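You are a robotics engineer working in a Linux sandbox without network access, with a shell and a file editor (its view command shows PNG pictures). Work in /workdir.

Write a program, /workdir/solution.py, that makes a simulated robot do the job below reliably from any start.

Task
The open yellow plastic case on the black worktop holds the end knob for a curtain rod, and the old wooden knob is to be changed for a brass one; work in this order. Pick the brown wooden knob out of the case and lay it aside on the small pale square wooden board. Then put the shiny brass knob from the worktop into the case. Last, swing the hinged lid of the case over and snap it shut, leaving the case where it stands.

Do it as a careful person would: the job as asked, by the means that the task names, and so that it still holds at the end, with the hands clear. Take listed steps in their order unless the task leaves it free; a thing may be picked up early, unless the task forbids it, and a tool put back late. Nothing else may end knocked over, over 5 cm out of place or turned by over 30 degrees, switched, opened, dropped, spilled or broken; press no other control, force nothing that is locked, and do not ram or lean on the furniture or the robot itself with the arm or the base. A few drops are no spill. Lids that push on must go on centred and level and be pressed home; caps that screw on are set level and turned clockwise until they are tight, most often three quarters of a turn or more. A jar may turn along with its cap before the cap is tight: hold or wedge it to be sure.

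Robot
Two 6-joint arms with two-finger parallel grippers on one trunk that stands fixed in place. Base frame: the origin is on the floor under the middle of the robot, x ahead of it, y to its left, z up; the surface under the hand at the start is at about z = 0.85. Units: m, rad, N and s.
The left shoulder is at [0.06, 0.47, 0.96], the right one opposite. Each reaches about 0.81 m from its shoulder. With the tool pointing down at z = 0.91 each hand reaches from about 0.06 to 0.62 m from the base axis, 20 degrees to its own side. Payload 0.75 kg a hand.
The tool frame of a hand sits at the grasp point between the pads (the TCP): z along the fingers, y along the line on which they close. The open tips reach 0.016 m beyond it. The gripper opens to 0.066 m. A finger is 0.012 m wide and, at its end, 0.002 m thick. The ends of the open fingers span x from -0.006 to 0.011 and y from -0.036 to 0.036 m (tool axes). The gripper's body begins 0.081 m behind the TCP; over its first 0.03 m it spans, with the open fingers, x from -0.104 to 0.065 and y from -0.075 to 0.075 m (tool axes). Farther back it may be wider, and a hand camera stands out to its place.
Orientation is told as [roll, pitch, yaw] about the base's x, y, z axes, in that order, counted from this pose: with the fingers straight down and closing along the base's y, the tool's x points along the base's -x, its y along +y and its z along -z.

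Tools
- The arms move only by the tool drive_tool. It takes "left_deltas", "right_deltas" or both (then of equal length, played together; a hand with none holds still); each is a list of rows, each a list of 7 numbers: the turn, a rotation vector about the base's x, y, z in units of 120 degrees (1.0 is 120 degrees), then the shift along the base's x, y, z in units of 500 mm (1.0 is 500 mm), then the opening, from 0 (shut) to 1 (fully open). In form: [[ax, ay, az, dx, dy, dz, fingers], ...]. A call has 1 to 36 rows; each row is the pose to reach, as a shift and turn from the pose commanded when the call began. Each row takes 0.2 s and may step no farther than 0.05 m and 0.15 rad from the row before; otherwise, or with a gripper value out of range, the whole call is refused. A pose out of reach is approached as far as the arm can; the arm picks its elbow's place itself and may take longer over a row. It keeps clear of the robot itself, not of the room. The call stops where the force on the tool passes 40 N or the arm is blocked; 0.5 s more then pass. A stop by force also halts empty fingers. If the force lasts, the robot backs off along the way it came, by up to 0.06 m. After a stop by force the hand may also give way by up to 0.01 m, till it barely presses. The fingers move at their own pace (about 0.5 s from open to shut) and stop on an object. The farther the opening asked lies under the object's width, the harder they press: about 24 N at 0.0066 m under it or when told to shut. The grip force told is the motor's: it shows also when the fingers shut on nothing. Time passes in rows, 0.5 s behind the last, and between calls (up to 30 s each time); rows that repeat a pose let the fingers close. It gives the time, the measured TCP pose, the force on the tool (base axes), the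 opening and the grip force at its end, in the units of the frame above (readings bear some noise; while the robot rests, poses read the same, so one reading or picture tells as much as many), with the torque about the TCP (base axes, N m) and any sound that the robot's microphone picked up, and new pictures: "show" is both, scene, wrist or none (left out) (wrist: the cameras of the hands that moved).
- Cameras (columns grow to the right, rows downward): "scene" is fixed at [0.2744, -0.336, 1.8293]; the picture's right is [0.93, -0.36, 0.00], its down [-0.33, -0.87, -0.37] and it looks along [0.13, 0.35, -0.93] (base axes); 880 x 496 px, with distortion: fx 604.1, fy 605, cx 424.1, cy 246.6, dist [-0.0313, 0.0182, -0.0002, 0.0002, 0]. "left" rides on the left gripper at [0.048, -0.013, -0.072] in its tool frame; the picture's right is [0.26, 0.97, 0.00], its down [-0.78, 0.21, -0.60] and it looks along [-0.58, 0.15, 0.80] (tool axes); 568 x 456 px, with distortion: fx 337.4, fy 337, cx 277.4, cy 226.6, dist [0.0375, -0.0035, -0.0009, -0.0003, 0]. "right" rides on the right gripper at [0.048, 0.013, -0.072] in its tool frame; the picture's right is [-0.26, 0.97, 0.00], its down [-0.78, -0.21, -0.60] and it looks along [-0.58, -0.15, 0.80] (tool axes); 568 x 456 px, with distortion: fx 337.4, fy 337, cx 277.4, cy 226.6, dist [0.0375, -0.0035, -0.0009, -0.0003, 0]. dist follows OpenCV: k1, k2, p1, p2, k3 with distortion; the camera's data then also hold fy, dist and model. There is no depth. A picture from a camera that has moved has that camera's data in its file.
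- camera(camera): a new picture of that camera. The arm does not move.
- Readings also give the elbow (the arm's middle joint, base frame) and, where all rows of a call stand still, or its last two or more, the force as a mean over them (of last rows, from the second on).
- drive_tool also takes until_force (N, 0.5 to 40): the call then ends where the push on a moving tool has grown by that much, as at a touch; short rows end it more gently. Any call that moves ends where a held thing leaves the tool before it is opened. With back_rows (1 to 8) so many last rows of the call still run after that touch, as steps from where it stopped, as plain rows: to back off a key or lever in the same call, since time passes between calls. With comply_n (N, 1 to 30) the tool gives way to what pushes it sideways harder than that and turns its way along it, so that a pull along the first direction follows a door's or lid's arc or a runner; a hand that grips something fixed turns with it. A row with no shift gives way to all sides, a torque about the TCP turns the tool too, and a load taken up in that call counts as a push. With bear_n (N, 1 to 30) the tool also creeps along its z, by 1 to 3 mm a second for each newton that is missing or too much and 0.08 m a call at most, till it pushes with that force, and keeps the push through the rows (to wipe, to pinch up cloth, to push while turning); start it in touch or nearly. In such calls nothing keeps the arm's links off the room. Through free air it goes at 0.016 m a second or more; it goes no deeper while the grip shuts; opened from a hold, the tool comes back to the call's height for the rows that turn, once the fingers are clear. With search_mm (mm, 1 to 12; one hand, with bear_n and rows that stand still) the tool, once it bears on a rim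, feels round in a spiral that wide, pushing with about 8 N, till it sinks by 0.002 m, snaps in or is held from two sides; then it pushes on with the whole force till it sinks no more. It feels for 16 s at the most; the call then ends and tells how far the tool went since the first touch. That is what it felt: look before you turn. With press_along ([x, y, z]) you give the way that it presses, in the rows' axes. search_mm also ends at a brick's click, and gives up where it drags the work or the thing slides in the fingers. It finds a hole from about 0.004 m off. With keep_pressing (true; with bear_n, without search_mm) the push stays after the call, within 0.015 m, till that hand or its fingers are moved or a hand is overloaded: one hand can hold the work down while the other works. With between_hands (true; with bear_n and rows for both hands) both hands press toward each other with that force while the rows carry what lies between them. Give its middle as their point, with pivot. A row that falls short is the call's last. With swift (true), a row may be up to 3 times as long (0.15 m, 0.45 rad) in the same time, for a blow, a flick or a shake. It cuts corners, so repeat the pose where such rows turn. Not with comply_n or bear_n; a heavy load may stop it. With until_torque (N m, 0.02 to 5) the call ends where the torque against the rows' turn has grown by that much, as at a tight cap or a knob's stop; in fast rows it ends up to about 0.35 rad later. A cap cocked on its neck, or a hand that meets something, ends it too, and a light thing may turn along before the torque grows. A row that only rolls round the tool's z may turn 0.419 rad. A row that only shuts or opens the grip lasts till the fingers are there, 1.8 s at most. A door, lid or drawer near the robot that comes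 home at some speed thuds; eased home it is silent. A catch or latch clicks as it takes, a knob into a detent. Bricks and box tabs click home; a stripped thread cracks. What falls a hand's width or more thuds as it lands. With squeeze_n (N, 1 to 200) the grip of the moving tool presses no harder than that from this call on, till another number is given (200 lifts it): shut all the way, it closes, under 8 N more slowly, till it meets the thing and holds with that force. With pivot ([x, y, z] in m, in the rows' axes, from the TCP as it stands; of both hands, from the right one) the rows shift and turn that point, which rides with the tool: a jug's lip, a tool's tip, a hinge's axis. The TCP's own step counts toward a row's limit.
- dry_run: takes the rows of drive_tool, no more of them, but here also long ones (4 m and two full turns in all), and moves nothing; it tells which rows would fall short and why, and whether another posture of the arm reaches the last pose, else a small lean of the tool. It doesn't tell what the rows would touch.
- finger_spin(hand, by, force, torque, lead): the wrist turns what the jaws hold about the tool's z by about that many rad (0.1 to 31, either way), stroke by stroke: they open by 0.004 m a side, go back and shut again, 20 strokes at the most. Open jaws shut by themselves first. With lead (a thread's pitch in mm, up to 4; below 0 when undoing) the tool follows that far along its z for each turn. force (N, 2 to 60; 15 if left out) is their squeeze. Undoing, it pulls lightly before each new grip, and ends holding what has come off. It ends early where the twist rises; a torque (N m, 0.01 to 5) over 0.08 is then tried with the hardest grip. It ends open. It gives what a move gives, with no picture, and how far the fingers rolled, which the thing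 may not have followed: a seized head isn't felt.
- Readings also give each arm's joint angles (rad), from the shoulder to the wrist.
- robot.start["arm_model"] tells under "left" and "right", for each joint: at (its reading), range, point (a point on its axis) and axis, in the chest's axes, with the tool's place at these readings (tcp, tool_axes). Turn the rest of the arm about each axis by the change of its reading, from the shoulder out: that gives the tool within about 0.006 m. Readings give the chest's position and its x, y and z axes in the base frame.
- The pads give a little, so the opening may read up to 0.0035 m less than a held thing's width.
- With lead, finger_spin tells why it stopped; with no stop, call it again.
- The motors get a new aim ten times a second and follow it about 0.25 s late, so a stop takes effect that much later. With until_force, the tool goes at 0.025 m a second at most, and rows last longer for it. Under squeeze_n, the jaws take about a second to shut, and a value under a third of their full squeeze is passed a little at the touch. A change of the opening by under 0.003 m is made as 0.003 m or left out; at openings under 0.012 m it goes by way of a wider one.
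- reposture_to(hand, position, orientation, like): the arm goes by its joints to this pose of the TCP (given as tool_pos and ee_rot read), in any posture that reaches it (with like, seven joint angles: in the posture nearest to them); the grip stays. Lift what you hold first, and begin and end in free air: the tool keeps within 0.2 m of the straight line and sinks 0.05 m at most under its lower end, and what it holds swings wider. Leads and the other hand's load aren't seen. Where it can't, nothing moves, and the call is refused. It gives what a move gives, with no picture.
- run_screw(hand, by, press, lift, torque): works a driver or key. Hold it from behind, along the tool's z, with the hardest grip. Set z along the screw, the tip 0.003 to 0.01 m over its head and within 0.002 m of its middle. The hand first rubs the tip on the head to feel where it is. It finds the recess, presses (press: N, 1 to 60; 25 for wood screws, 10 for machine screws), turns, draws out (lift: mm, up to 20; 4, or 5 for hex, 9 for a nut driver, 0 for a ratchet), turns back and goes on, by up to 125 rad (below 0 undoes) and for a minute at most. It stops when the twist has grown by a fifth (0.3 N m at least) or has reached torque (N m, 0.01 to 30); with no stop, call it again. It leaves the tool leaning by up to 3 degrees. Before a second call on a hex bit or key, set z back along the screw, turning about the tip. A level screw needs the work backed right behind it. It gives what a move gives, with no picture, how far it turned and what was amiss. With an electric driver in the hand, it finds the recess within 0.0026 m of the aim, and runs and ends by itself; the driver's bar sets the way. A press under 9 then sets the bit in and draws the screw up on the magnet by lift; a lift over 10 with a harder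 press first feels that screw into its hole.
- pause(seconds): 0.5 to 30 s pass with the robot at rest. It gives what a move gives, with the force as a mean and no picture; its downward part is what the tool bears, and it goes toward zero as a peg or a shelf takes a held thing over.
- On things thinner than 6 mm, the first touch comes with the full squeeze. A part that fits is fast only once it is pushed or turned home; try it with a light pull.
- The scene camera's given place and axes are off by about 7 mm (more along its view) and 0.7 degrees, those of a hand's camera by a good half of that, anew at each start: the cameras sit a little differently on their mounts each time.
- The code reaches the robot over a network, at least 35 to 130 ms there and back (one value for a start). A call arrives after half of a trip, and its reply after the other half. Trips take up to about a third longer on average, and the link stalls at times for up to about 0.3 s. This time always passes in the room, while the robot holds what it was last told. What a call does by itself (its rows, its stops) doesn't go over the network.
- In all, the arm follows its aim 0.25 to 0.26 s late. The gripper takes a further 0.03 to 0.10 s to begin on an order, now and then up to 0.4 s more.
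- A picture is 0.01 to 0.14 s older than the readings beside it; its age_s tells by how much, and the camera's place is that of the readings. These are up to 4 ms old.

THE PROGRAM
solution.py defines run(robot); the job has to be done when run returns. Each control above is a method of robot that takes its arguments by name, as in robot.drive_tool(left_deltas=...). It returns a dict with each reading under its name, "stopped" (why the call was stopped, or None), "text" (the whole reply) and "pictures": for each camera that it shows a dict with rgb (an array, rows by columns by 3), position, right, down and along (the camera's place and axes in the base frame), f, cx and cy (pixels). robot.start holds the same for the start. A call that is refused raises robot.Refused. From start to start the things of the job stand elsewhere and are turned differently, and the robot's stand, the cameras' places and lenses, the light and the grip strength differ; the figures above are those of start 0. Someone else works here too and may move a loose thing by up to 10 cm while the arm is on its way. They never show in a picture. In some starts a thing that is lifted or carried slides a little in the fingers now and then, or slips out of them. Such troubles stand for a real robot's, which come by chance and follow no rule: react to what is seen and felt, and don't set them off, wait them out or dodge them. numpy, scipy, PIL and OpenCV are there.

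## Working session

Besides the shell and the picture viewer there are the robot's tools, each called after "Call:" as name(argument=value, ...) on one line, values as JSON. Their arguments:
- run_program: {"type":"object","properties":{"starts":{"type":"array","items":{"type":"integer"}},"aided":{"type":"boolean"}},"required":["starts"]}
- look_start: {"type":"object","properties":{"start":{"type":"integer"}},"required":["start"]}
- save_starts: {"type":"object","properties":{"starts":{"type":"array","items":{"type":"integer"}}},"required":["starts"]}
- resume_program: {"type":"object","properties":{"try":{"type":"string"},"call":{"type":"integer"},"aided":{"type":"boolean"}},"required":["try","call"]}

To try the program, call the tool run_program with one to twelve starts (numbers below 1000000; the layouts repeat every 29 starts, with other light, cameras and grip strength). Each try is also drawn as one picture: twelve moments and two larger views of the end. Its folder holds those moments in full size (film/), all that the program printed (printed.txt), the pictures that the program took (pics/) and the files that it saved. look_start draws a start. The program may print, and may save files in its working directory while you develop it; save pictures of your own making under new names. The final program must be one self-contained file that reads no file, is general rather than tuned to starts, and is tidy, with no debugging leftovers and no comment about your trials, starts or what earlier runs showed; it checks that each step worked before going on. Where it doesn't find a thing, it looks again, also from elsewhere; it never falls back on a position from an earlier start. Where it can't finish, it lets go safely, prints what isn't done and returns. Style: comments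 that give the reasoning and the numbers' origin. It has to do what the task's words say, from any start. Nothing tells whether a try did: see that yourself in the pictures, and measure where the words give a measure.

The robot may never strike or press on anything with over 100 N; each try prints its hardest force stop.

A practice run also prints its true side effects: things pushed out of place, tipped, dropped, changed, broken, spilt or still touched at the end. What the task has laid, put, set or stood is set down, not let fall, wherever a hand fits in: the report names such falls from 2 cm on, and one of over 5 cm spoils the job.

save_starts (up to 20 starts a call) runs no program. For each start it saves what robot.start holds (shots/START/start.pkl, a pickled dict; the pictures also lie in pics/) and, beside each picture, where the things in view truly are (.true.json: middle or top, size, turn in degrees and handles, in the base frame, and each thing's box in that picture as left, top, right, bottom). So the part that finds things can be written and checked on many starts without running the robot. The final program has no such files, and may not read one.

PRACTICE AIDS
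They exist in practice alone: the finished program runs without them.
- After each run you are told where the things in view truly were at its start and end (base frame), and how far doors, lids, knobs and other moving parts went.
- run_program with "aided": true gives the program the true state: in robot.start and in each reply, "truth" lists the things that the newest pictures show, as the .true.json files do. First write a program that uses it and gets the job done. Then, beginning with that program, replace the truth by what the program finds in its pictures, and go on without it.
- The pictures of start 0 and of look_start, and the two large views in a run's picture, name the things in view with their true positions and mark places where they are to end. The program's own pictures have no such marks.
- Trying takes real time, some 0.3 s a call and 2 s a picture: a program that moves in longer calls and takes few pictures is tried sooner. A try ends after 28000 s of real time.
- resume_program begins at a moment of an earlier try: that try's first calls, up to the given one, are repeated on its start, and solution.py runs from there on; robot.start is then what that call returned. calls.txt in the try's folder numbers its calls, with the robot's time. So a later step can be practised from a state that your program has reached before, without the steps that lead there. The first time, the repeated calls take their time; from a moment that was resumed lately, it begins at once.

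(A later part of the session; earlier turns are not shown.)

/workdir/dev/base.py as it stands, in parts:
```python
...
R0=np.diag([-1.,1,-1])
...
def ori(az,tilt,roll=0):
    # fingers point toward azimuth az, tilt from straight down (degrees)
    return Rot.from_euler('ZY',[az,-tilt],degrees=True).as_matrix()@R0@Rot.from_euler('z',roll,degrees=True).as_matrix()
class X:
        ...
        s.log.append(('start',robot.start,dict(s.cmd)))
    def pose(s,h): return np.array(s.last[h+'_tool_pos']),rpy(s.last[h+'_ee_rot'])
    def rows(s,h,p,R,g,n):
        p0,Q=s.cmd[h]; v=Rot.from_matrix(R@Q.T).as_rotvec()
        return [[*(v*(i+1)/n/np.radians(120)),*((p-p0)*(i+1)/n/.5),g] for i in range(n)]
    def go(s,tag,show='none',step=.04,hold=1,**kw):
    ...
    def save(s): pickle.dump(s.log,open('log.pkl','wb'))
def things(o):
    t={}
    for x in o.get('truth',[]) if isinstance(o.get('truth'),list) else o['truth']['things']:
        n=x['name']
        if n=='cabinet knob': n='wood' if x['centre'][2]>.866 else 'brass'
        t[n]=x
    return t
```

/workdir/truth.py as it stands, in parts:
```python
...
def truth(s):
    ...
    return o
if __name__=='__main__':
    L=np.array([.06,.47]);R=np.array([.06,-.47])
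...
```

View /tmp/z.jpg

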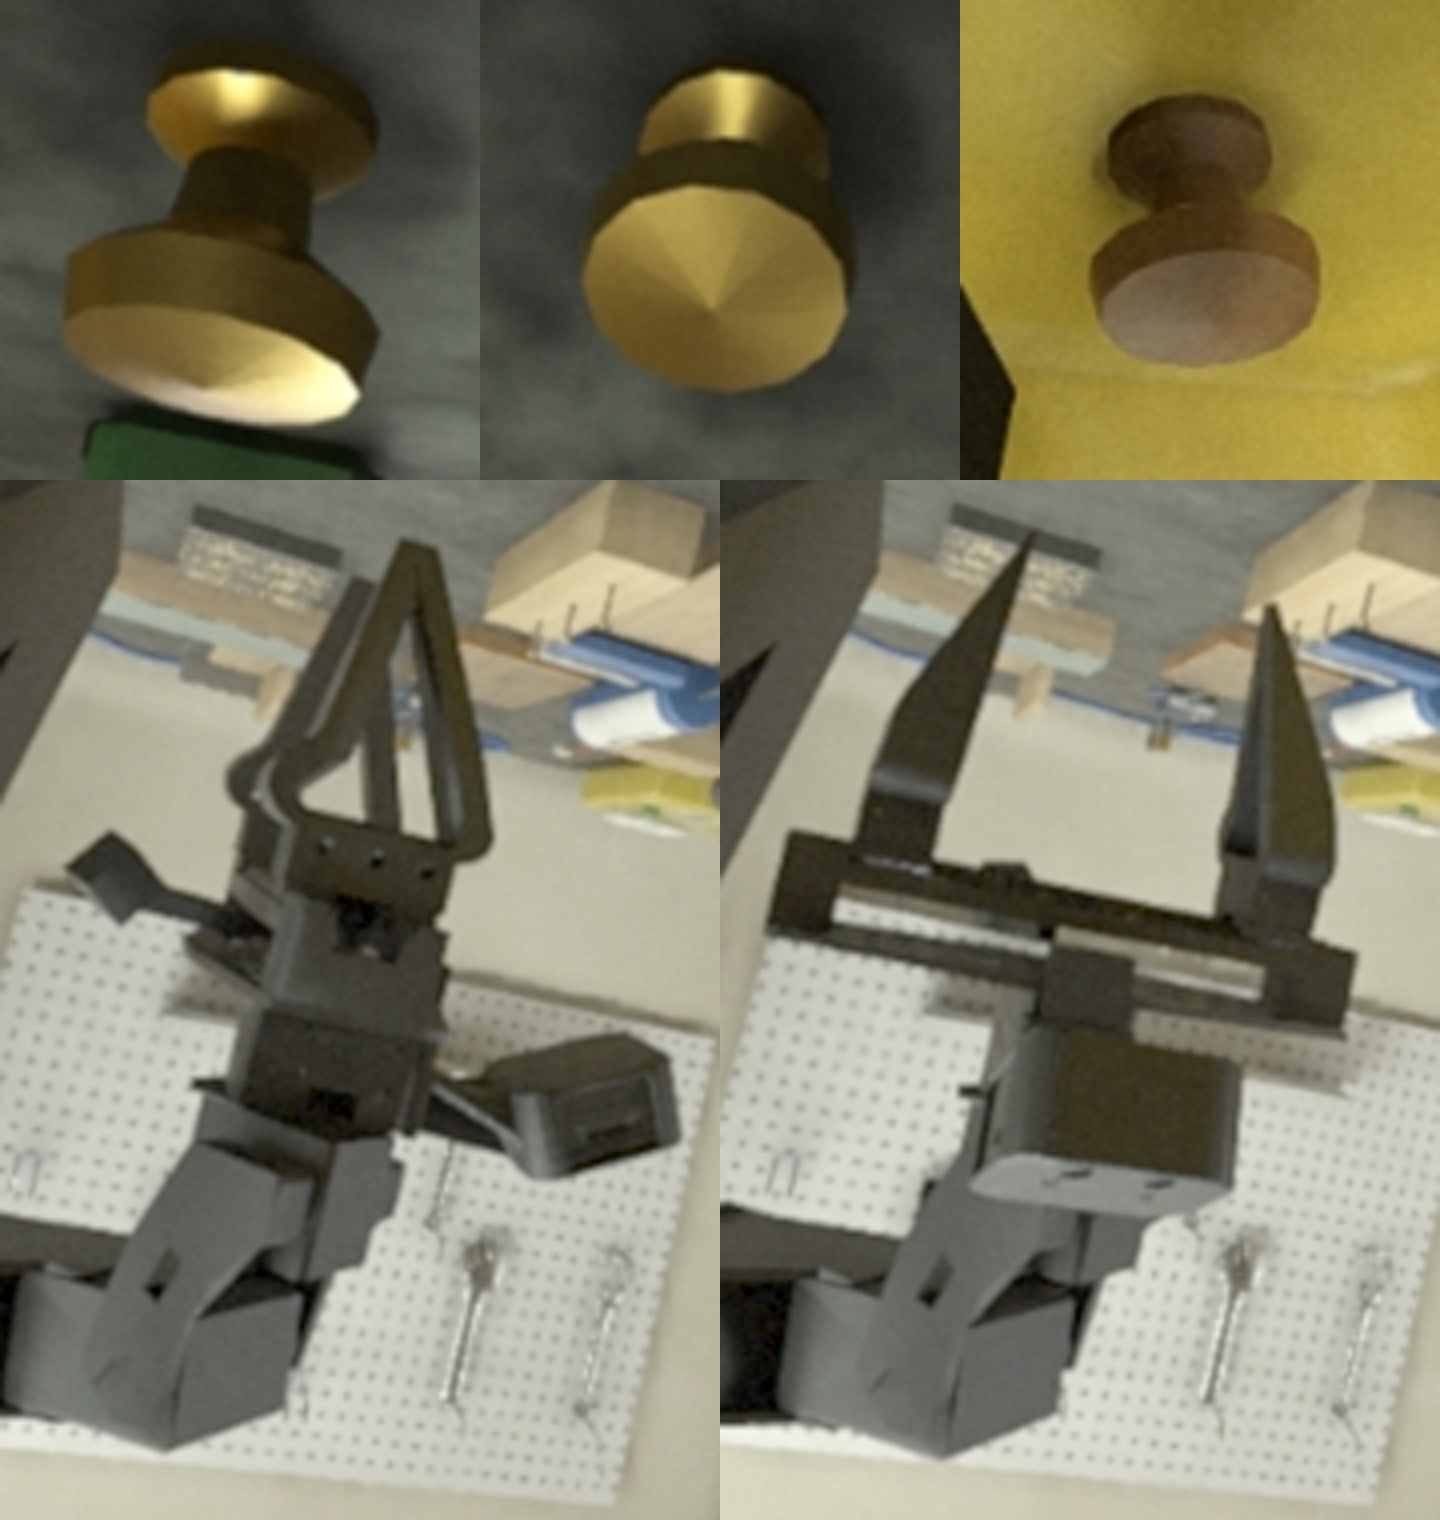

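```bash
cd /workdir; cat > dev/vis0.py <<'E'
import numpy as np,cv2
def proj(c,P):
    d=np.atleast_2d(P)-c['position']; z=d@c['along']; x=d@c['right']/z; y=d@c['down']/z
    k1,k2,p1,p2,k3=c['dist']; r=x*x+y*y; s=1+k1*r+k2*r*r+k3*r**3
    return np.c_[c['cx']+c['f']*(x*s+2*p1*x*y+p2*(r+2*x*x)),c['cy']+c['fy']*(y*s+p1*(r+2*y*y)+2*p2*x*y)]
E
python3 - <<'E'
import sys; sys.path+=['/workdir','/workdir/dev']
import pickle,numpy as np,cv2
from vis0 import *; from truth import truth
np.set_printoptions(precision=2,suppress=True,linewidth=200)
for s in range(0,40):
    d=pickle.load(open(f'/workdir/shots/{s}/start.pkl','rb')); T=truth(s); c=d['pictures']['scene']; im=c['rgb'].astype(float)
    out=[]
    for n,P in [('tab',[.66,T['case'][1],.85]),('case',T['case']+[.05,0,-.017]),('wood',T['wood']+[0,0,.01]),('brass',T['brass']+[0,0,.01]),('board',T['board']+[0,0,.006])]:
        u,v=proj(c,P)[0].round().astype(int); k=3 if n in('wood','brass') else 8
        if not(k<v<496-k and k<u<880-k): out.append(n+' -'); continue
        m=np.median(im[v-k:v+k+1,u-k:u+k+1].reshape(-1,3),0)
        out.append('%s %3d %5.2f %5.2f'%(n,m[1],np.log(m[0]/m[1]),np.log(m[1]/m[2])))
    print(s,' | '.join(out))
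E
```

```text
0 tab  38 -0.08  0.14 | case 131  0.12  0.98 | wood  93  0.22  0.49 | brass  44  0.17  0.89 | board 127  0.01  0.17
1 tab  63 -0.05  0.08 | case 159  0.11  0.57 | wood 125  0.18  0.32 | brass 141  0.13  0.64 | board 161  0.02  0.18
2 tab  51 -0.04  0.10 | case 164  0.13  0.96 | wood 120  0.22  0.55 | brass 107  0.16  0.61 | board 154  0.03  0.18
3 tab  58 -0.05  0.11 | case 172  0.12  0.74 | wood 134  0.11  0.74 | brass  41 -0.05  0.22 | board 174  0.02  0.18
4 tab  47 -0.02  0.11 | case 153  0.15  0.86 | wood 113  0.23  0.60 | brass  76  0.16  0.62 | board 159  0.05  0.18
5 tab  44  0.00  0.12 | case 137  0.14  0.83 | wood 119  0.18  0.60 | brass  59  0.14  0.75 | board 156  0.03  0.19
6 tab  61 -0.03  0.10 | case 172  0.13  0.69 | wood 144  0.18  0.41 | brass 102  0.13  0.64 | board 192  0.03  0.16
7 tab  51 -0.06  0.10 | case 163  0.12  0.87 | wood 109  0.24  0.52 | brass  51  0.18  0.89 | board 169  0.01  0.13
8 tab 135  0.16  1.17 | case 157  0.13  0.87 | wood 144  0.12  0.77 | brass  37  0.05  0.35 | board 158  0.03  0.16
9 tab  43  0.00  0.15 | case 136  0.17  1.00 | wood  92  0.27  0.51 | brass  40  0.24  0.98 | board 166  0.05  0.19
10 tab  62 -0.05  0.08 | case 169  0.10  0.61 | wood 122  0.20  0.37 | brass 128  0.12  0.69 | board 168  0.02  0.16
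11 tab  62 -0.05  0.10 | case 185  0.12  0.70 | wood 138  0.18  0.46 | brass  40 -0.03  0.16 | board 179  0.03  0.17
12 tab  47 -0.14  0.09 | case 153  0.06  0.89 | wood 111  0.17  0.52 | brass  41  0.09  0.67 | board 163 -0.04  0.12
13 tab  58 -0.02  0.15 | case 173  0.15  0.78 | wood 160  0.16  0.68 | brass  50  0.02  0.36 | board 178  0.04  0.19
14 tab  56 -0.07  0.09 | case 170  0.10  0.73 | wood 129  0.18  0.37 | brass 101  0.14  0.72 | board 171  0.01  0.17
15 tab  69 -0.01  0.09 | case 177  0.13  0.59 | wood 124  0.23  0.40 | brass 133  0.16  0.72 | board 181  0.05  0.18
16 tab  51 -0.04  0.13 | case 157  0.11  0.77 | wood 144  0.11  0.65 | brass  53  0.07  0.44 | board 164  0.02  0.17
17 tab 154  0.18  0.99 | case 163  0.19  1.02 | wood 145  0.22  0.76 | brass  61  0.28  0.98 | board 167  0.10  0.27
18 tab 188  0.11  0.91 | case 200  0.10  0.79 | wood 198  0.10  0.72 | brass  53 -0.08  0.08 | board 186  0.01  0.15
19 tab  49 -0.04  0.13 | case 161  0.14  0.92 | wood 116  0.25  0.49 | brass  57  0.18  0.64 | board 168  0.03  0.18
20 tab  51  0.00  0.15 | case 167  0.16  0.93 | wood 116  0.30  0.56 | brass  53  0.20  0.75 | board 174  0.06  0.20
21 tab  49 -0.06  0.15 | case 169  0.10  0.74 | wood 128  0.18  0.40 | brass 190  0.09  0.53 | board 171  0.01  0.16
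22 tab  54  0.00  0.12 | case 170  0.17  0.77 | wood 124  0.26  0.46 | brass  79  0.21  0.79 | board 152  0.08  0.19
23 tab  58 -0.05  0.11 | case 175  0.13  0.86 | wood 161  0.11  0.79 | brass  51 -0.04  0.10 | board 181  0.02  0.15
24 tab  44 -0.07  0.12 | case 157  0.13  0.87 | wood 146  0.11  0.78 | brass  31 -0.03  0.30 | board 167  0.02  0.17
25 tab  53  0.02  0.14 | case 166  0.18  0.84 | wood 116  0.31  0.52 | brass  61  0.23  0.93 | board 165  0.08  0.20
26 tab  56 -0.04  0.13 | case 167  0.14  0.80 | wood 115  0.27  0.51 | brass  40  0.00  0.19 | board 174  0.04  0.18
27 tab - | case 183  0.03  0.53 | wood 178  0.02  0.47 | brass  48 -0.13  0.04 | board 183 -0.04  0.14
28 tab 145  0.14  1.06 | case 166  0.12  0.89 | wood 120  0.20  0.51 | brass 103  0.18  1.17 | board 164  0.01  0.14
29 tab  48 -0.04  0.11 | case 142  0.14  0.83 | wood 109  0.22  0.43 | brass  46  0.18  0.69 | board 175  0.03  0.15
30 tab  64 -0.06  0.08 | case 177  0.08  0.60 | wood 170  0.08  0.53 | brass  61 -0.09  0.16 | board 175  0.00  0.15
31 tab  56 -0.02  0.11 | case 171  0.14  0.81 | wood 102  0.17  0.84 | brass  40  0.07  0.36 | board 177  0.04  0.16
32 tab  53 -0.06  0.12 | case 174  0.12  0.97 | wood 125  0.22  0.62 | brass  41  0.16  0.62 | board 176  0.02  0.17
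33 tab  53  0.26  0.31 | case 156  0.40  0.97 | wood 137  0.38  0.95 | brass  39  0.33  0.30 | board 162  0.29  0.33
34 tab  71 -0.01  0.12 | case 187  0.13  0.62 | wood 176  0.13  0.54 | brass  50 -0.04  0.30 | board 180  0.05  0.20
35 tab  60  0.02  0.12 | case 174  0.17  0.72 | wood 118  0.18  0.69 | brass  24  0.04  0.18 | board 174  0.08  0.18
36 tab  50  0.02  0.20 | case 156  0.20  0.97 | wood 123  0.28  0.47 | brass  68  0.25  0.92 | board 166  0.09  0.24
37 tab  40  0.00  0.16 | case 188  0.11  0.68 | wood 132  0.21  0.45 | brass  62  0.18  0.76 | board 179  0.03  0.18
38 tab  50  0.00  0.15 | case 158  0.17  0.94 | wood 128  0.22  0.41 | brass  54  0.20  0.77 | board 177  0.06  0.21
39 tab  46 -0.07  0.14 | case 152  0.12  0.85 | wood 114  0.21  0.42 | brass  85  0.16  0.75 | board 155  0.02  0.17
```

```bash
cd /workdir; cat > dev/fit0.py <<'E'
import sys; sys.path+=['/workdir','/workdir/dev']
import pickle,numpy as np,cv2
from scipy.spatial.transform import Rotation as Rot
from scipy.optimize import least_squares
from vis0 import *
np.set_printoptions(precision=4,suppress=True,linewidth=200)
def rays(c,uv):
    K=np.array([[c['f'],0,c['cx']],[0,c['fy'],c['cy']],[0,0,1]])
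    n=cv2.undistortPoints(np.asarray(uv,float).reshape(-1,1,2),K,np.array(c['dist'],float)).reshape(-1,2)
    d=np.c_[n,np.ones(len(n))]; return d/np.linalg.norm(d,axis=1)[:,None]
def axes(c):
    u,s,v=np.linalg.svd(np.c_[c['right'],c['down'],c['along']]); return u@v
def ring(a,b,r,z,n=6):
    t=np.linspace(0,np.pi/2,n); o=[]
    for k,(sx,sy) in enumerate([(1,1),(-1,1),(-1,-1),(1,-1)]):
        o.append(np.c_[sx*(a-r+r*np.cos(t)),sy*(b-r+r*np.sin(t)),np.full(n,z)])
    return np.vstack(o)
def gap(V,eye,D):
    """signed angle from rays D to the outline of the convex body V"""
    w=np.clip(eye,V.min(0),V.max(0))-eye; w/=np.linalg.norm(w)
    a=np.cross(w,[.6,.7,.38]); a/=np.linalg.norm(a); b=np.cross(w,a)
    Q=V-eye; z=Q@w
    i=cv2.convexHull(np.c_[Q@a/z,Q@b/z].astype(np.float32),returnPoints=False)[:,0]
    H=Q[i]; N=np.cross(H,np.roll(H,-1,0)); L=np.linalg.norm(N,axis=1); N=N[L>1e-12]/L[L>1e-12,None]
    N*=-np.sign(N@H.mean(0))[:,None]
    return (D@N.T).max(1)
def box(x,y,z): return np.array([[a,b,c] for a in x for b in y for c in z])
def parts(s):
    a,b,r=s[0:3]
    base=np.vstack([ring(a,b,r,s[3]),ring(a-s[4],b-s[4],r-s[4],s[5]),ring(a-s[6],b-s[6],r-s[6]*.8,0)])
    l1=np.vstack([ring(a+s[7],b+s[7],r+s[7],.0435+s[14]),ring(a+s[8],b+s[8],r+s[8],.0435+s[9])])
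    l2=np.vstack([ring(a-s[10],b-s[10],r-s[10]*.6,.0435+s[9]),ring(a-s[10],b-s[10],r-s[10]*.6,.0435+s[11]),ring(a-s[12],b-s[12],r-s[12]*.6,.0435+s[13])])
    tab=box([-s[15],s[15]],[-b-s[16],-b],[s[17],s[18]])
    cat=box([-s[19],s[19]],[-b-s[20],-b+.004],[s[21],s[22]])
    return [base,cat],[l1,l2,tab]
PIV=np.array([0,.071,.044])
def resid(s,eye,D,ang=105):
    B,L=parts(s); R=Rot.from_euler('x',-ang,degrees=True).as_matrix()
    e2=(eye-PIV)@R+PIV; D2=D@R
    return np.min([gap(V,eye,D) for V in B]+[gap(V,e2,D2) for V in L],0)
def edges(c,hand):
    im=cv2.GaussianBlur(c['rgb'].astype(np.float32),(0,0),.8)+4
    u=np.log(im[...,0]/im[...,1]); v=np.log(im[...,1]/im[...,2])
    m=((v>.5)&(u<.3)&(u>-.05)&(im[...,1]>30)).astype(np.uint8)
    m=cv2.morphologyEx(m,cv2.MORPH_OPEN,np.ones((3,3)))
    cs,_=cv2.findContours(m,cv2.RETR_EXTERNAL,cv2.CHAIN_APPROX_NONE)
    Y=im[...,1]-im[...,2]; out=[]
    for k in cs:
        if cv2.contourArea(k)<1500: continue
        p=k[:,0].astype(float); t=np.roll(p,-3,0)-np.roll(p,3,0); t/=np.linalg.norm(t,axis=1)[:,None]+1e-9; n=np.c_[-t[:,1],t[:,0]]
        s=np.arange(-4,4.01,.25); q=p[:,None]+s[None,:,None]*n[:,None]
        pr=cv2.remap(Y,q[...,0].astype(np.float32),q[...,1].astype(np.float32),cv2.INTER_CUBIC)
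        g=-(pr[:,4:]-pr[:,:-4]); j=g.argmax(1); p2=p+s[j+2][:,None]*n
        h,w=m.shape; ok=(p[:,0]>5)&(p[:,1]>5)&(p[:,0]<w-6)&(p[:,1]<h-6)&(g.max(1)>3)
        if hand is not None: ok&=~hand[p[:,1].astype(int),p[:,0].astype(int)]
        out.append(p2[ok][::3])
    return np.vstack(out) if out else np.zeros((0,2))
def fmask(h):
    m=np.zeros((456,568),np.uint8)
    P={'left':[[(0,143),(171,128),(171,160),(20,456),(0,456)],[(388,182),(568,275),(568,456),(415,456),(374,210)]],
       'right':[[(397,120),(568,125),(568,456),(560,456),(397,155)],[(165,180),(179,207),(131,456),(0,456),(0,275)]]}[h]
    for p in P: cv2.fillPoly(m,[np.array(p)],1)
    return cv2.dilate(m,np.ones((15,15)))>0
if __name__=='__main__':
    log=pickle.load(open('runs/003_start0/log.pkl','rb'))
    C=np.array([.5,-.05,.85]); V=[]
    for i,(tag,o,_) in enumerate(log[:25]):
        for h,c in o.get('pictures',{}).items():
            if h=='scene' and i!=1: continue
            e=edges(c,None if h=='scene' else fmask(h))
            if len(e)>70 and i not in(12,14,15,16,17,18) and not(i==1 and h!='scene'): V.append((i,h,c,e,rays(c,e)))
    s0=np.array([.105,.069,.022,.043,.006,.005,.01,0,-.001,.02,.006,.024,.016,.034,0,.03,.007,.045,.053,.03,.004,.02,.04])
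    def rv(s,x,v):
        c=v[2]; R=Rot.from_rotvec(x[3:]).as_matrix()@axes(c)
        return resid(s,c['position']+x[:3]-C,v[4]@R.T)*c['f']
    X=np.zeros((len(V),6))
    def rob(r,k): return r/np.sqrt(np.sqrt(1+(r/k)**2)*np.sqrt(1+(r/k)**2))*1 if 0 else np.sign(r)*k*np.sqrt(np.log1p((r/k)**2))
    for j,v in enumerate(V):
        for k in(10,3): X[j]=least_squares(lambda x:np.r_[rob(rv(s0,x,v),k),x[:3]/.004,x[3:]/.04],X[j],x_scale=.01).x
    from scipy.sparse import lil_matrix
    n=len(s0)
    for k in(3,1):
        def f(z):
            s=z[:n]; o=[]
            for j,v in enumerate(V):
                x=z[n+6*j:n+6*j+6]; o+=[rob(rv(s,x,v),k),x[:3]/.01,x[3:]/.1]
            w=np.full(n,.003); w[0]=.00002
            return np.r_[np.concatenate(o),(s-s0)/w]
        z=np.r_[s0 if k==3 else s,X.ravel()]; S=lil_matrix((len(f(z)),len(z)),dtype=int); S[:,:n]=1; a=0
        for j,v in enumerate(V): S[a:a+len(v[3])+6,n+6*j:n+6*j+6]=1; a+=len(v[3])+6
        z=least_squares(f,z,jac_sparsity=S,x_scale=.01,max_nfev=60,tr_options=dict(maxiter=2000,atol=1e-10,btol=1e-10)).x; s=z[:n]; X=z[n:].reshape(-1,6)
    print(list(s.round(4).tolist()))
    ims=[]
    for x,v in zip(X,V):
        r=rv(s,x,v); o=log[v[0]][1]; h=v[1]; c=v[2]; extra=''
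        if h!='scene':
            R=Rot.from_rotvec(x[3:]).as_matrix(); tp=np.array(log[v[0]-(h+'_tool_pos' not in o)][1][h+'_tool_pos'])
            extra='tcp err %s'%((R@(tp-c['position'])+c['position']+x[:3]-tp)*1000).round(1)
        print(v[0],h,len(r),'med %.2f in %.2f'%(np.median(abs(r)),np.mean(abs(r)<1.5)),(x[:3]*1000).round(1),np.degrees(x[3:]).round(1),extra)
        if h!='scene':
            im=c['rgb'][...,::-1].copy()
            for p,q in zip(v[3],r): cv2.circle(im,tuple(p.round().astype(int)),1,(0,255,0) if abs(q)<1 else (0,0,255) if q>0 else (255,0,0),-1)
            ims.append(im)
    ims=[ims[i] for i in(0,2,4,6,-4,-3,-2,-1,3)]
    cv2.imwrite('/tmp/z.jpg',np.vstack([np.hstack(ims[i:i+3]) for i in range(0,len(ims),3)]))
E
time python3 dev/fit0.py
```

```text
[0.105, 0.069, 0.025, 0.0422, 0.0062, 0.0033, 0.0088, -0.0002, -0.0041, 0.0251, 0.0032, 0.0251, 0.0131, 0.03, 0.0009, 0.0339, 0.0053, 0.047, 0.0542, 0.0241, 0.0031, 0.0237, 0.0421]
0 right 113 med 0.36 in 0.93 [-0.6  5.3  2.7] [1.5 0.3 0.1] tcp err [-1.   7.3  2.1]
0 left 176 med 0.23 in 0.99 [1.9 0.2 4.6] [ 0.5 -0.3  1.8] tcp err [1.8 2.3 5. ]
1 scene 177 med 0.18 in 0.98 [1.4 4.3 4. ] [-0.8 -0.3  0.5] 
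2 right 251 med 0.21 in 0.98 [1.4 1.8 0.1] [2.  0.4 0.1] tcp err [0.9 4.3 0.6]
3 right 222 med 0.16 in 0.99 [0.5 1.8 0.2] [ 2.1  0.  -0.4] tcp err [0.8 3.4 1.4]
4 right 286 med 0.21 in 0.88 [1.3 1.3 2.4] [ 2.1  0.1 -0.8] tcp err [1.9 1.5 3.8]
5 right 190 med 0.17 in 0.99 [ 1.3 -1.6  0.4] [2.5 0.4 0.2] tcp err [0.9 0.4 0.6]
6 right 348 med 0.16 in 0.99 [2.1 1.5 2.1] [ 1.9 -0.1 -1. ] tcp err [3.2 1.9 4.2]
7 right 258 med 0.25 in 0.84 [2.2 0.9 2.6] [ 2.   0.4 -0.8] tcp err [2.5 1.4 3.6]
8 right 267 med 0.24 in 0.81 [ 3.  -0.2  2.3] [ 2.2  0.4 -0.6] tcp err [3.2 0.6 3.4]
10 right 272 med 0.22 in 1.00 [ 3.7 -2.7  3. ] [ 0.5 -0.6 -1.9] tcp err [ 6.4 -4.   4. ]
13 left 111 med 0.23 in 1.00 [-1.5 -2.2  4.9] [ 1.  -0.2  1.7] tcp err [-1.   0.5  4.9]
20 left 275 med 0.29 in 0.92 [-0.6  0.8  4.4] [-0.8 -0.5  0.7] tcp err [-0.3  1.5  5.2]
24 left 99 med 0.13 in 1.00 [-1.5  2.2 -0.4] [-0.1  1.   0.1] tcp err [-1.5  2.3 -0.7]
real	0m25.357s
user	0m25.348s
sys	0m0.128s
```

View /tmp/z.jpg

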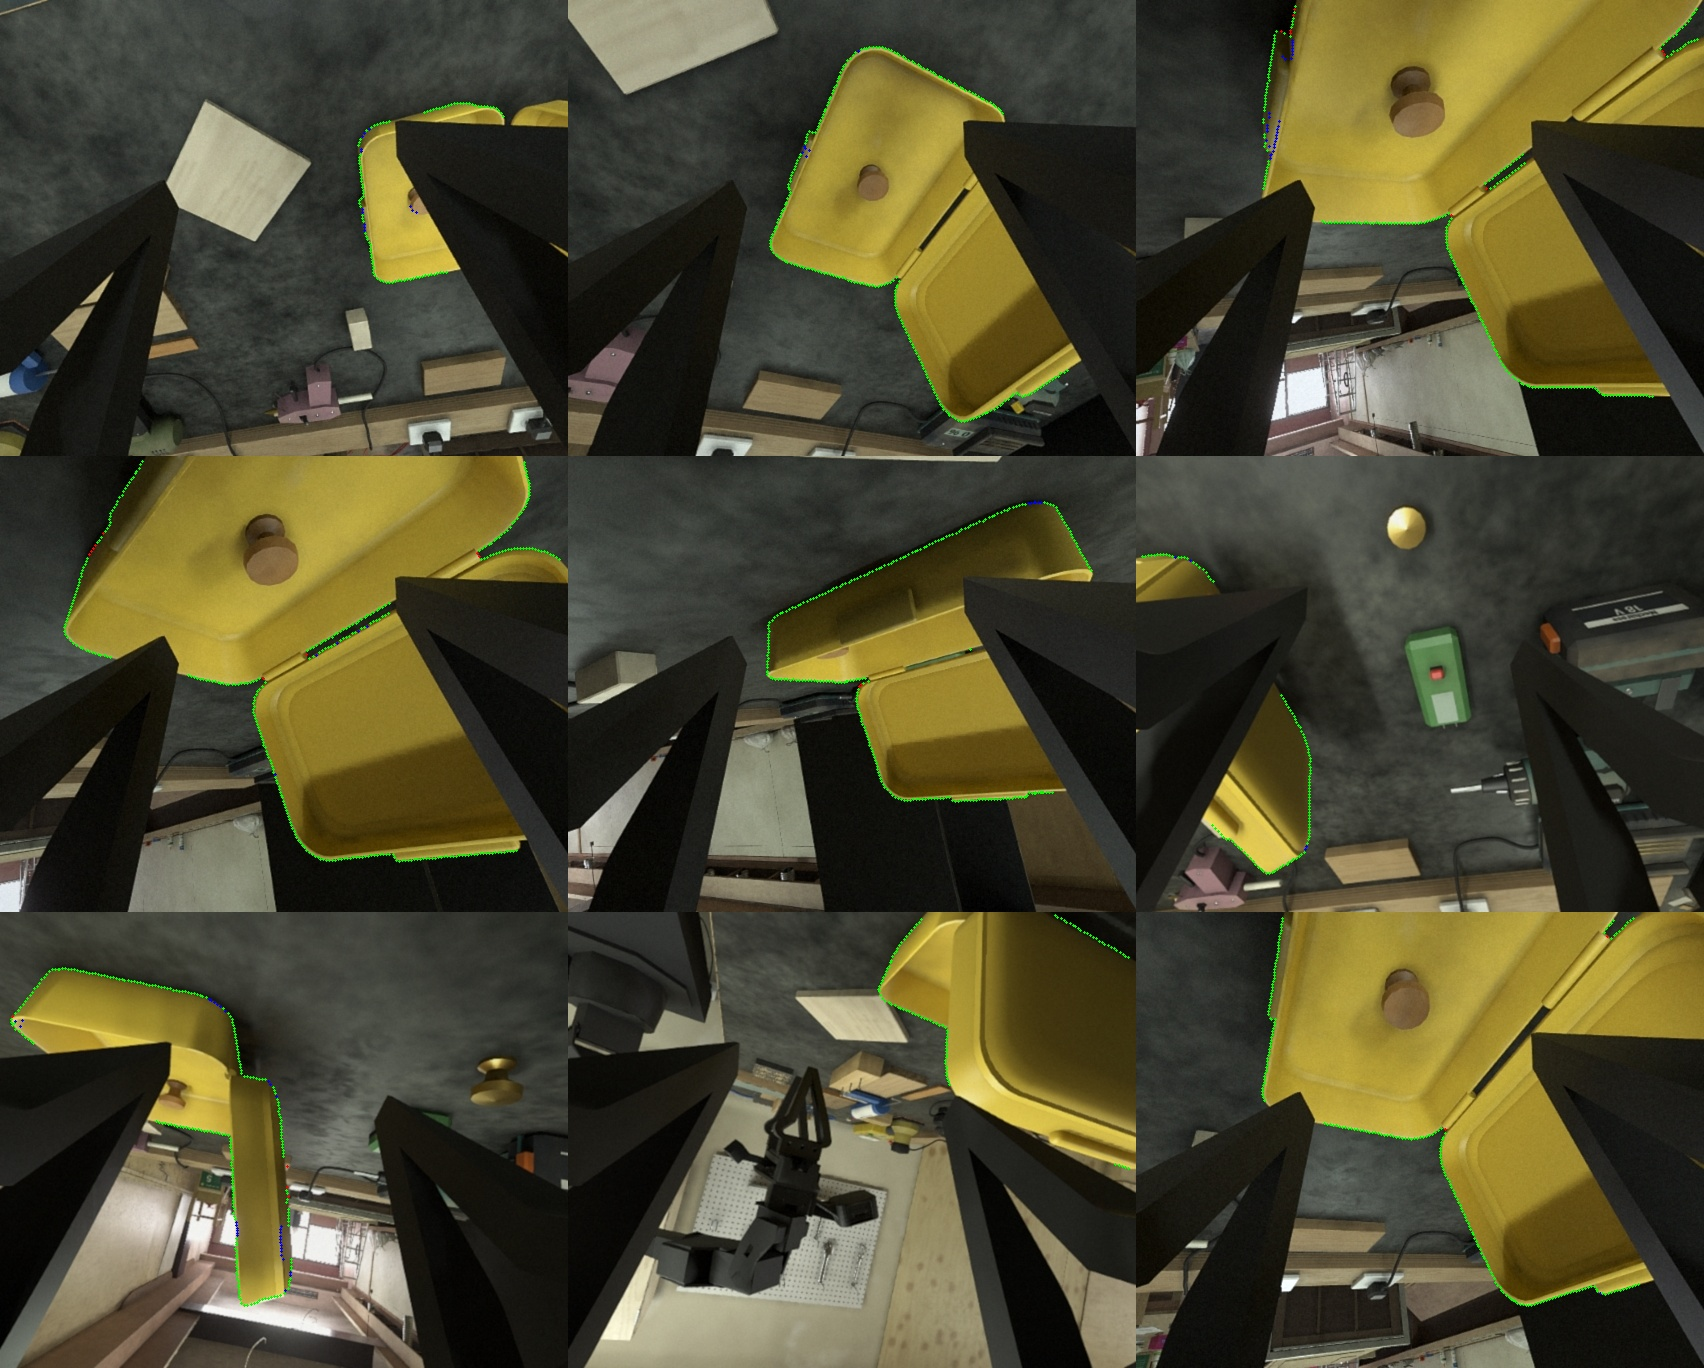

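```bash
cd /workdir; cat > dev/kin0.py <<'E'
import numpy as np
from scipy.spatial.transform import Rotation as Rot
J=[0,1,3,4,5,6]
class Kin:
    def __init__(s,start,h):
        m=start['arm_model'][h]; o=np.array(start['chest position'])
        s.at=np.array(m['at'])[J]; s.pt=np.array(m['point'])[J]+o; s.ax=np.array(m['axis'])[J]; s.ax/=np.linalg.norm(s.ax,axis=1)[:,None]
        s.tcp=np.array(m['tcp'])+o; u,_,v=np.linalg.svd(np.array(m['tool_axes'])); s.R=(u@v).T
    def fk(s,q):
        R=np.eye(3); t=np.zeros(3); A=[];P=[]
        for a,p,d in zip(s.ax,s.pt,q-s.at):
            A.append(R@a); P.append(R@p+t); M=Rot.from_rotvec(a*d).as_matrix(); t=t+R@(p-M@p); R=R@M
        p=R@s.tcp+t; A=np.array(A); P=np.array(P)
        return p,R@s.R,np.r_[np.cross(A,p-P).T,A.T]
    def ik(s,p,R,q):
        q=q.copy()
        for i in range(30):
            a,B,Jm=s.fk(q); e=np.r_[p-a,Rot.from_matrix(R@B.T).as_rotvec()]
            if abs(e).max()<1e-6: break
            q+=np.linalg.solve(Jm.T@Jm+1e-6*np.eye(6),Jm.T@e)
        return q
E
python3 - <<'E'
import sys; sys.path+=['/workdir','/workdir/dev']
import pickle,numpy as np
from kin0 import *; from base import rpy
np.set_printoptions(precision=1,suppress=True,linewidth=220,floatmode='fixed',formatter={'float':lambda x:'%6.1f'%x})
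log=pickle.load(open('runs/003_start0/log.pkl','rb'))
for h in['right','left']:
    K=Kin(log[0][1],h); prev=None
    for tag,o,c in log:
        if h+'_joint angles' not in o: continue
        q=np.array(o[h+'_joint angles'])[J]; p,R,Jm=K.fk(q)
        if prev is not None and abs(q-prev).max()<.004: continue
        qc=K.ik(*c[h],q); tau=Jm.T@np.r_[o[h+'_force'],o[h+'_wrist_torque']]
        print('%-14s'%tag,'fk',(p-o[h+'_tool_pos'])*1e3,'dir',''.join('+' if d>.002 else '-' if d<-.002 else '0' for d in q-(q if prev is None else prev)),'e',(qc-q)*1e3,'tau',tau); prev=q
E
```

```text
start          fk [  -0.2    0.0    0.5] dir 000000 e [  -0.4    0.4    1.4   -0.1   -0.9    0.3] tau [  -0.1   -0.3   -0.3   -0.1   -0.1   -0.0]
away           fk [   0.4    0.3   -0.6] dir --++-- e [   5.5  -11.3   18.6   -8.7   -7.0   -1.2] tau [   0.2    0.1   -3.6    0.2   -2.4    0.1]
R40_0_0.2      fk [   0.2    0.1   -0.0] dir ++-++- e [   2.8   12.3  -17.5  -11.9    5.5   -8.0] tau [   0.3    2.6    6.0    0.1    4.8   -0.0]
R40_20_0.16    fk [  -0.3    0.1    0.3] dir +-+--+ e [   8.4  -27.2   -7.1  -18.8   -2.3   10.9] tau [  -0.3   -1.0   -6.0   -0.1   -4.6   -0.0]
R40_35_0.12    fk [  -0.3    0.0   -1.0] dir +-+--+ e [  11.8  -26.6   -4.7  -34.5   -3.5   40.7] tau [  -0.3    0.4   -4.7   -0.1   -2.8    0.0]
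R20_30_0.12    fk [   0.5    0.0   -0.3] dir ++--++ e [   8.2   13.5  -28.9  -14.4   20.7   15.2] tau [  -1.8    1.8    5.5    0.2    3.2    0.0]
R60_30_0.12    fk [  -0.0   -0.1   -0.5] dir --++-- e [   5.7  -10.8  -19.6  -28.1   -1.6   24.3] tau [   0.9    2.8    3.8   -0.2    1.6   -0.0]
R40_30_0.07    fk [   0.2   -0.1   -0.1] dir ++0--+ e [   9.4   10.8  -25.3  -28.6    5.7   27.5] tau [  -0.7    0.6    4.7   -0.0    3.2    0.0]
R40_30_0.045   fk [   0.9   -0.2    0.1] dir 0+---0 e [   7.3   10.9  -23.9  -27.2    4.1   27.3] tau [   0.3    0.5    4.5    0.1    3.1   -0.0]
up             fk [   0.3   -0.0   -0.4] dir +-+0++ e [  10.0  -25.3   -3.5  -24.2    6.2   24.8] tau [  -0.4    0.2   -4.6   -0.1   -3.4   -0.0]
Rlow           fk [  -0.2   -0.2   -0.6] dir --++-- e [   3.7    1.1   13.5    9.9  -21.8   -9.6] tau [  -0.2   -2.5   -2.4    0.6   -0.6   -0.0]
up             fk [  -0.1    0.4   -0.6] dir +---++ e [  16.0  -19.8  -11.4  -32.7   -9.8   35.6] tau [  -0.2    3.4    2.9   -0.3    0.3    0.0]
Rboard         fk [  -0.2   -0.0   -0.7] dir +-+-++ e [   9.7   -7.1   -4.0  -13.3   -0.2   17.2] tau [  -0.7    0.2   -2.6   -0.3   -2.0    0.0]
Lup            fk [   0.1   -0.1   -0.0] dir 0-+0+0 e [   8.7   -3.1   -6.0  -13.3   -2.2   15.2] tau [  -0.1    0.5   -1.1    0.0   -1.1    0.0]
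Lside          fk [  -0.3    0.6   -0.3] dir ++-+++ e [   0.5   16.1  -24.1   -1.4   13.0   -0.3] tau [  -0.4    1.3    5.1   -0.2    3.0   -0.0]
G45_1          fk [   0.2    0.0   -0.2] dir -+-++- e [   5.7   13.4  -18.5  -13.9    4.4    5.5] tau [  -0.1    0.0    2.7    0.0    2.1    0.1]
G90_1          fk [   0.1   -0.1   -0.3] dir -+-++- e [   7.9    2.4   -1.5  -17.5  -16.8    0.5] tau [  -0.2    0.0    1.4   -0.0    1.3    0.0]
G90_0          fk [   0.2   -0.1   -0.2] dir 0+-0+- e [   7.9   -0.6    1.5  -19.5  -19.8   10.5] tau [  -0.3    0.2    1.6   -0.1    1.4   -0.0]
G0_0           fk [  -0.0   -0.2   -0.2] dir +0+--+ e [   0.5   -0.9   -8.1    2.6    2.0   -3.3] tau [   0.0   -1.2   -2.8    0.1   -1.3   -0.1]
G-60_1         fk [   0.5    0.2   -0.3] dir +0+-++ e [  -4.4   -1.4   -9.4   14.8   -2.0   -5.1] tau [  -0.4   -0.4   -0.9   -0.1   -0.3   -0.0]
flat           fk [   0.2    0.4    0.7] dir --+--+ e [ -35.6   -9.8   12.5 -227.0   52.3  173.6] tau [   0.6    1.7   -2.4   -0.1    0.4    0.0]
shut           fk [   0.0    0.3   -0.2] dir +-++-+ e [ -40.9   -6.6   11.0 -302.7   55.9 1703.9] tau [  -0.3    2.9   -0.4   -0.0   -0.0   -0.0]
start          fk [   0.2    0.6   -0.3] dir 000000 e [   1.2    3.6   -7.2   -0.4    3.7    0.2] tau [   0.1   -0.3   -0.1   -0.0    0.0   -0.0]
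away           fk [   0.4    0.2    0.1] dir --++-- e [  27.5   -7.2   22.5  -13.8  -13.9   24.8] tau [   0.2   -0.0   -3.6    0.2   -2.3    0.0]
R40_20_0.16    fk [  -0.1    0.1   -0.4] dir 0-+0+0 e [  28.5   -5.2   18.5  -15.8  -15.9   24.8] tau [  -0.0    0.3   -2.4   -0.0   -1.8    0.0]
L-30_0_0.2     fk [   0.1    0.3   -0.2] dir ++-0-- e [  11.8   24.9  -31.2  -17.0    6.7   -4.5] tau [  -0.2    1.7    5.2   -0.0    3.3    0.0]
L-30_20_0.14   fk [   0.2   -0.2    0.2] dir +-+--+ e [  17.6  -10.7    3.4  -32.9  -17.4   36.6] tau [  -0.3    0.3   -4.2   -0.1   -2.6    0.0]
L-30_20_0.06   fk [   0.4    0.1   -0.4] dir -++--+ e [   6.8   29.5   -6.0  -35.0  -17.5   36.2] tau [   0.2   -2.3   -2.0    0.1   -0.2    0.0]
L-10_45_0.08   fk [   0.1   -0.2    0.2] dir +-+--+ e [   7.9    7.1  -15.3  -10.0   19.6   17.3] tau [   1.3    1.3   -3.1   -0.4   -2.0    0.0]
L-10_45_0.04   fk [   0.3   -0.0   -0.3] dir -+---+ e [   6.1   33.7  -26.6   -0.5   16.2    8.5] tau [  -0.4   -0.9    2.5    0.5    1.2    0.0]
L-10_45_0.13   fk [   0.1    0.4   -0.1] dir +-+++- e [  13.3    5.5   -7.8   -8.6   18.0   19.1] tau [   1.0    1.0   -3.1   -0.7   -2.1   -0.1]
Lup            fk [   0.4   -0.1   -0.1] dir ---++- e [  10.1   21.7  -15.9  -14.7    4.9   14.6] tau [   0.2    1.1    4.0    0.5    1.9    0.0]
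Lend           fk [   0.3    0.5   -0.5] dir ++---+ e [   3.1   39.3  -49.2    3.8   18.2    1.1] tau [  -1.7   -0.1    3.6    0.7    2.6    0.0]
Lup            fk [   0.3    0.0   -0.3] dir --+++- e [  12.6    2.0   -6.2  -19.9   -9.1   21.5] tau [   0.5    2.7    2.1    0.4   -0.3    0.0]
Lside          fk [  -0.5    0.0   -0.7] dir -+++-- e [  12.3   10.0    2.5   -5.1  -41.1    5.3] tau [   1.3   -0.6    1.6   -0.2    1.2   -0.0]
G0_1           fk [   0.0    0.5   -0.6] dir -00+0- e [  14.3   10.0    2.5   -9.1  -41.1   11.3] tau [   1.2   -0.7    1.3   -0.2    1.2   -0.1]
G-60_1         fk [  -0.6   -0.1   -0.9] dir 0+-000 e [  14.3    6.0    4.5  -10.1  -41.1   11.3] tau [   0.6   -0.7    0.3    0.0    0.5   -0.0]
```

```bash
cd /workdir; cat > dev/e2.py <<'E'
def run(robot):
    x=X(robot); np.set_printoptions(suppress=True,linewidth=200,formatter={'float':lambda x:'%6.1f'%x})
    H=('left','right')
    for h in H: x.cmd[h]=(x.cmd[h][0],R0)
    K={h:Kin(robot.start,h) for h in H}
    Q=lambda h:np.array(x.last[h+'_joint angles'])[J]
    import io,contextlib
    try:
        with contextlib.redirect_stdout(io.StringIO()):
            x.go('away',show='both',left=([.25,.40,1.12],ori(0,0)),right=([.25,-.40,1.12],ori(0,0)))
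        for P,tl in(((.40,.25,1.10),15),((.52,.16,1.12),30)):
            with contextlib.redirect_stdout(io.StringIO()):
                x.go('p',left=(P,ori(-30,tl)),right=(np.array(P)*[1,-1,1],ori(30,tl)))
            qc={h:K[h].ik(*x.cmd[h],Q(h)) for h in H}; q0={h:Q(h) for h in H}; cum=0
            for d,n in[(.07,4),(-.07,4),(.07,8),(.005,1),(.005,1),(.01,1),(-.01,1),(-.01,1),(-.01,1),(-.01,1),(-.01,1),(-.02,1),(-.02,1),(0,6),(.04,1)]:
                cum+=d; a={}
                for h in H:
                    qc[h]=qc[h]+d*np.array([1,-1,1,1,1,1]); p,R,_=K[h].fk(qc[h]); r=x.rows(h,p,R,1,max(n,int(abs(d)/.02)+1)); a[h+'_deltas']=r+[r[-1]]; x.cmd[h]=(p,R)
                x.last=robot.drive_tool(**a)
                print('%6.3f'%d,*[(qc[h]-Q(h))*1e3*np.array([1,-1,1,1,1,1]) for h in H],x.last['stopped'] or '')
        T=things(robot.start); c=np.array(T['lunch box']['centre'])
        with contextlib.redirect_stdout(io.StringIO()):
            x.go('away',left=([.25,.40,1.12],ori(0,0)))
            for g in(1,.7,.4):
                x.go(f'F{g}',show='wrist',right=([c[0]-.03,c[1]-.05,.94],ori(42,25),g),hold=4)
            x.go('up',right=([c[0]-.08,c[1]-.1,1.05],ori(42,25),1))
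            x.go('away',right=([.25,-.40,1.12],ori(0,0)))
    finally: x.save()
E
cat dev/base.py dev/kin0.py dev/e2.py > solution.py
```

```text
(no output)
```

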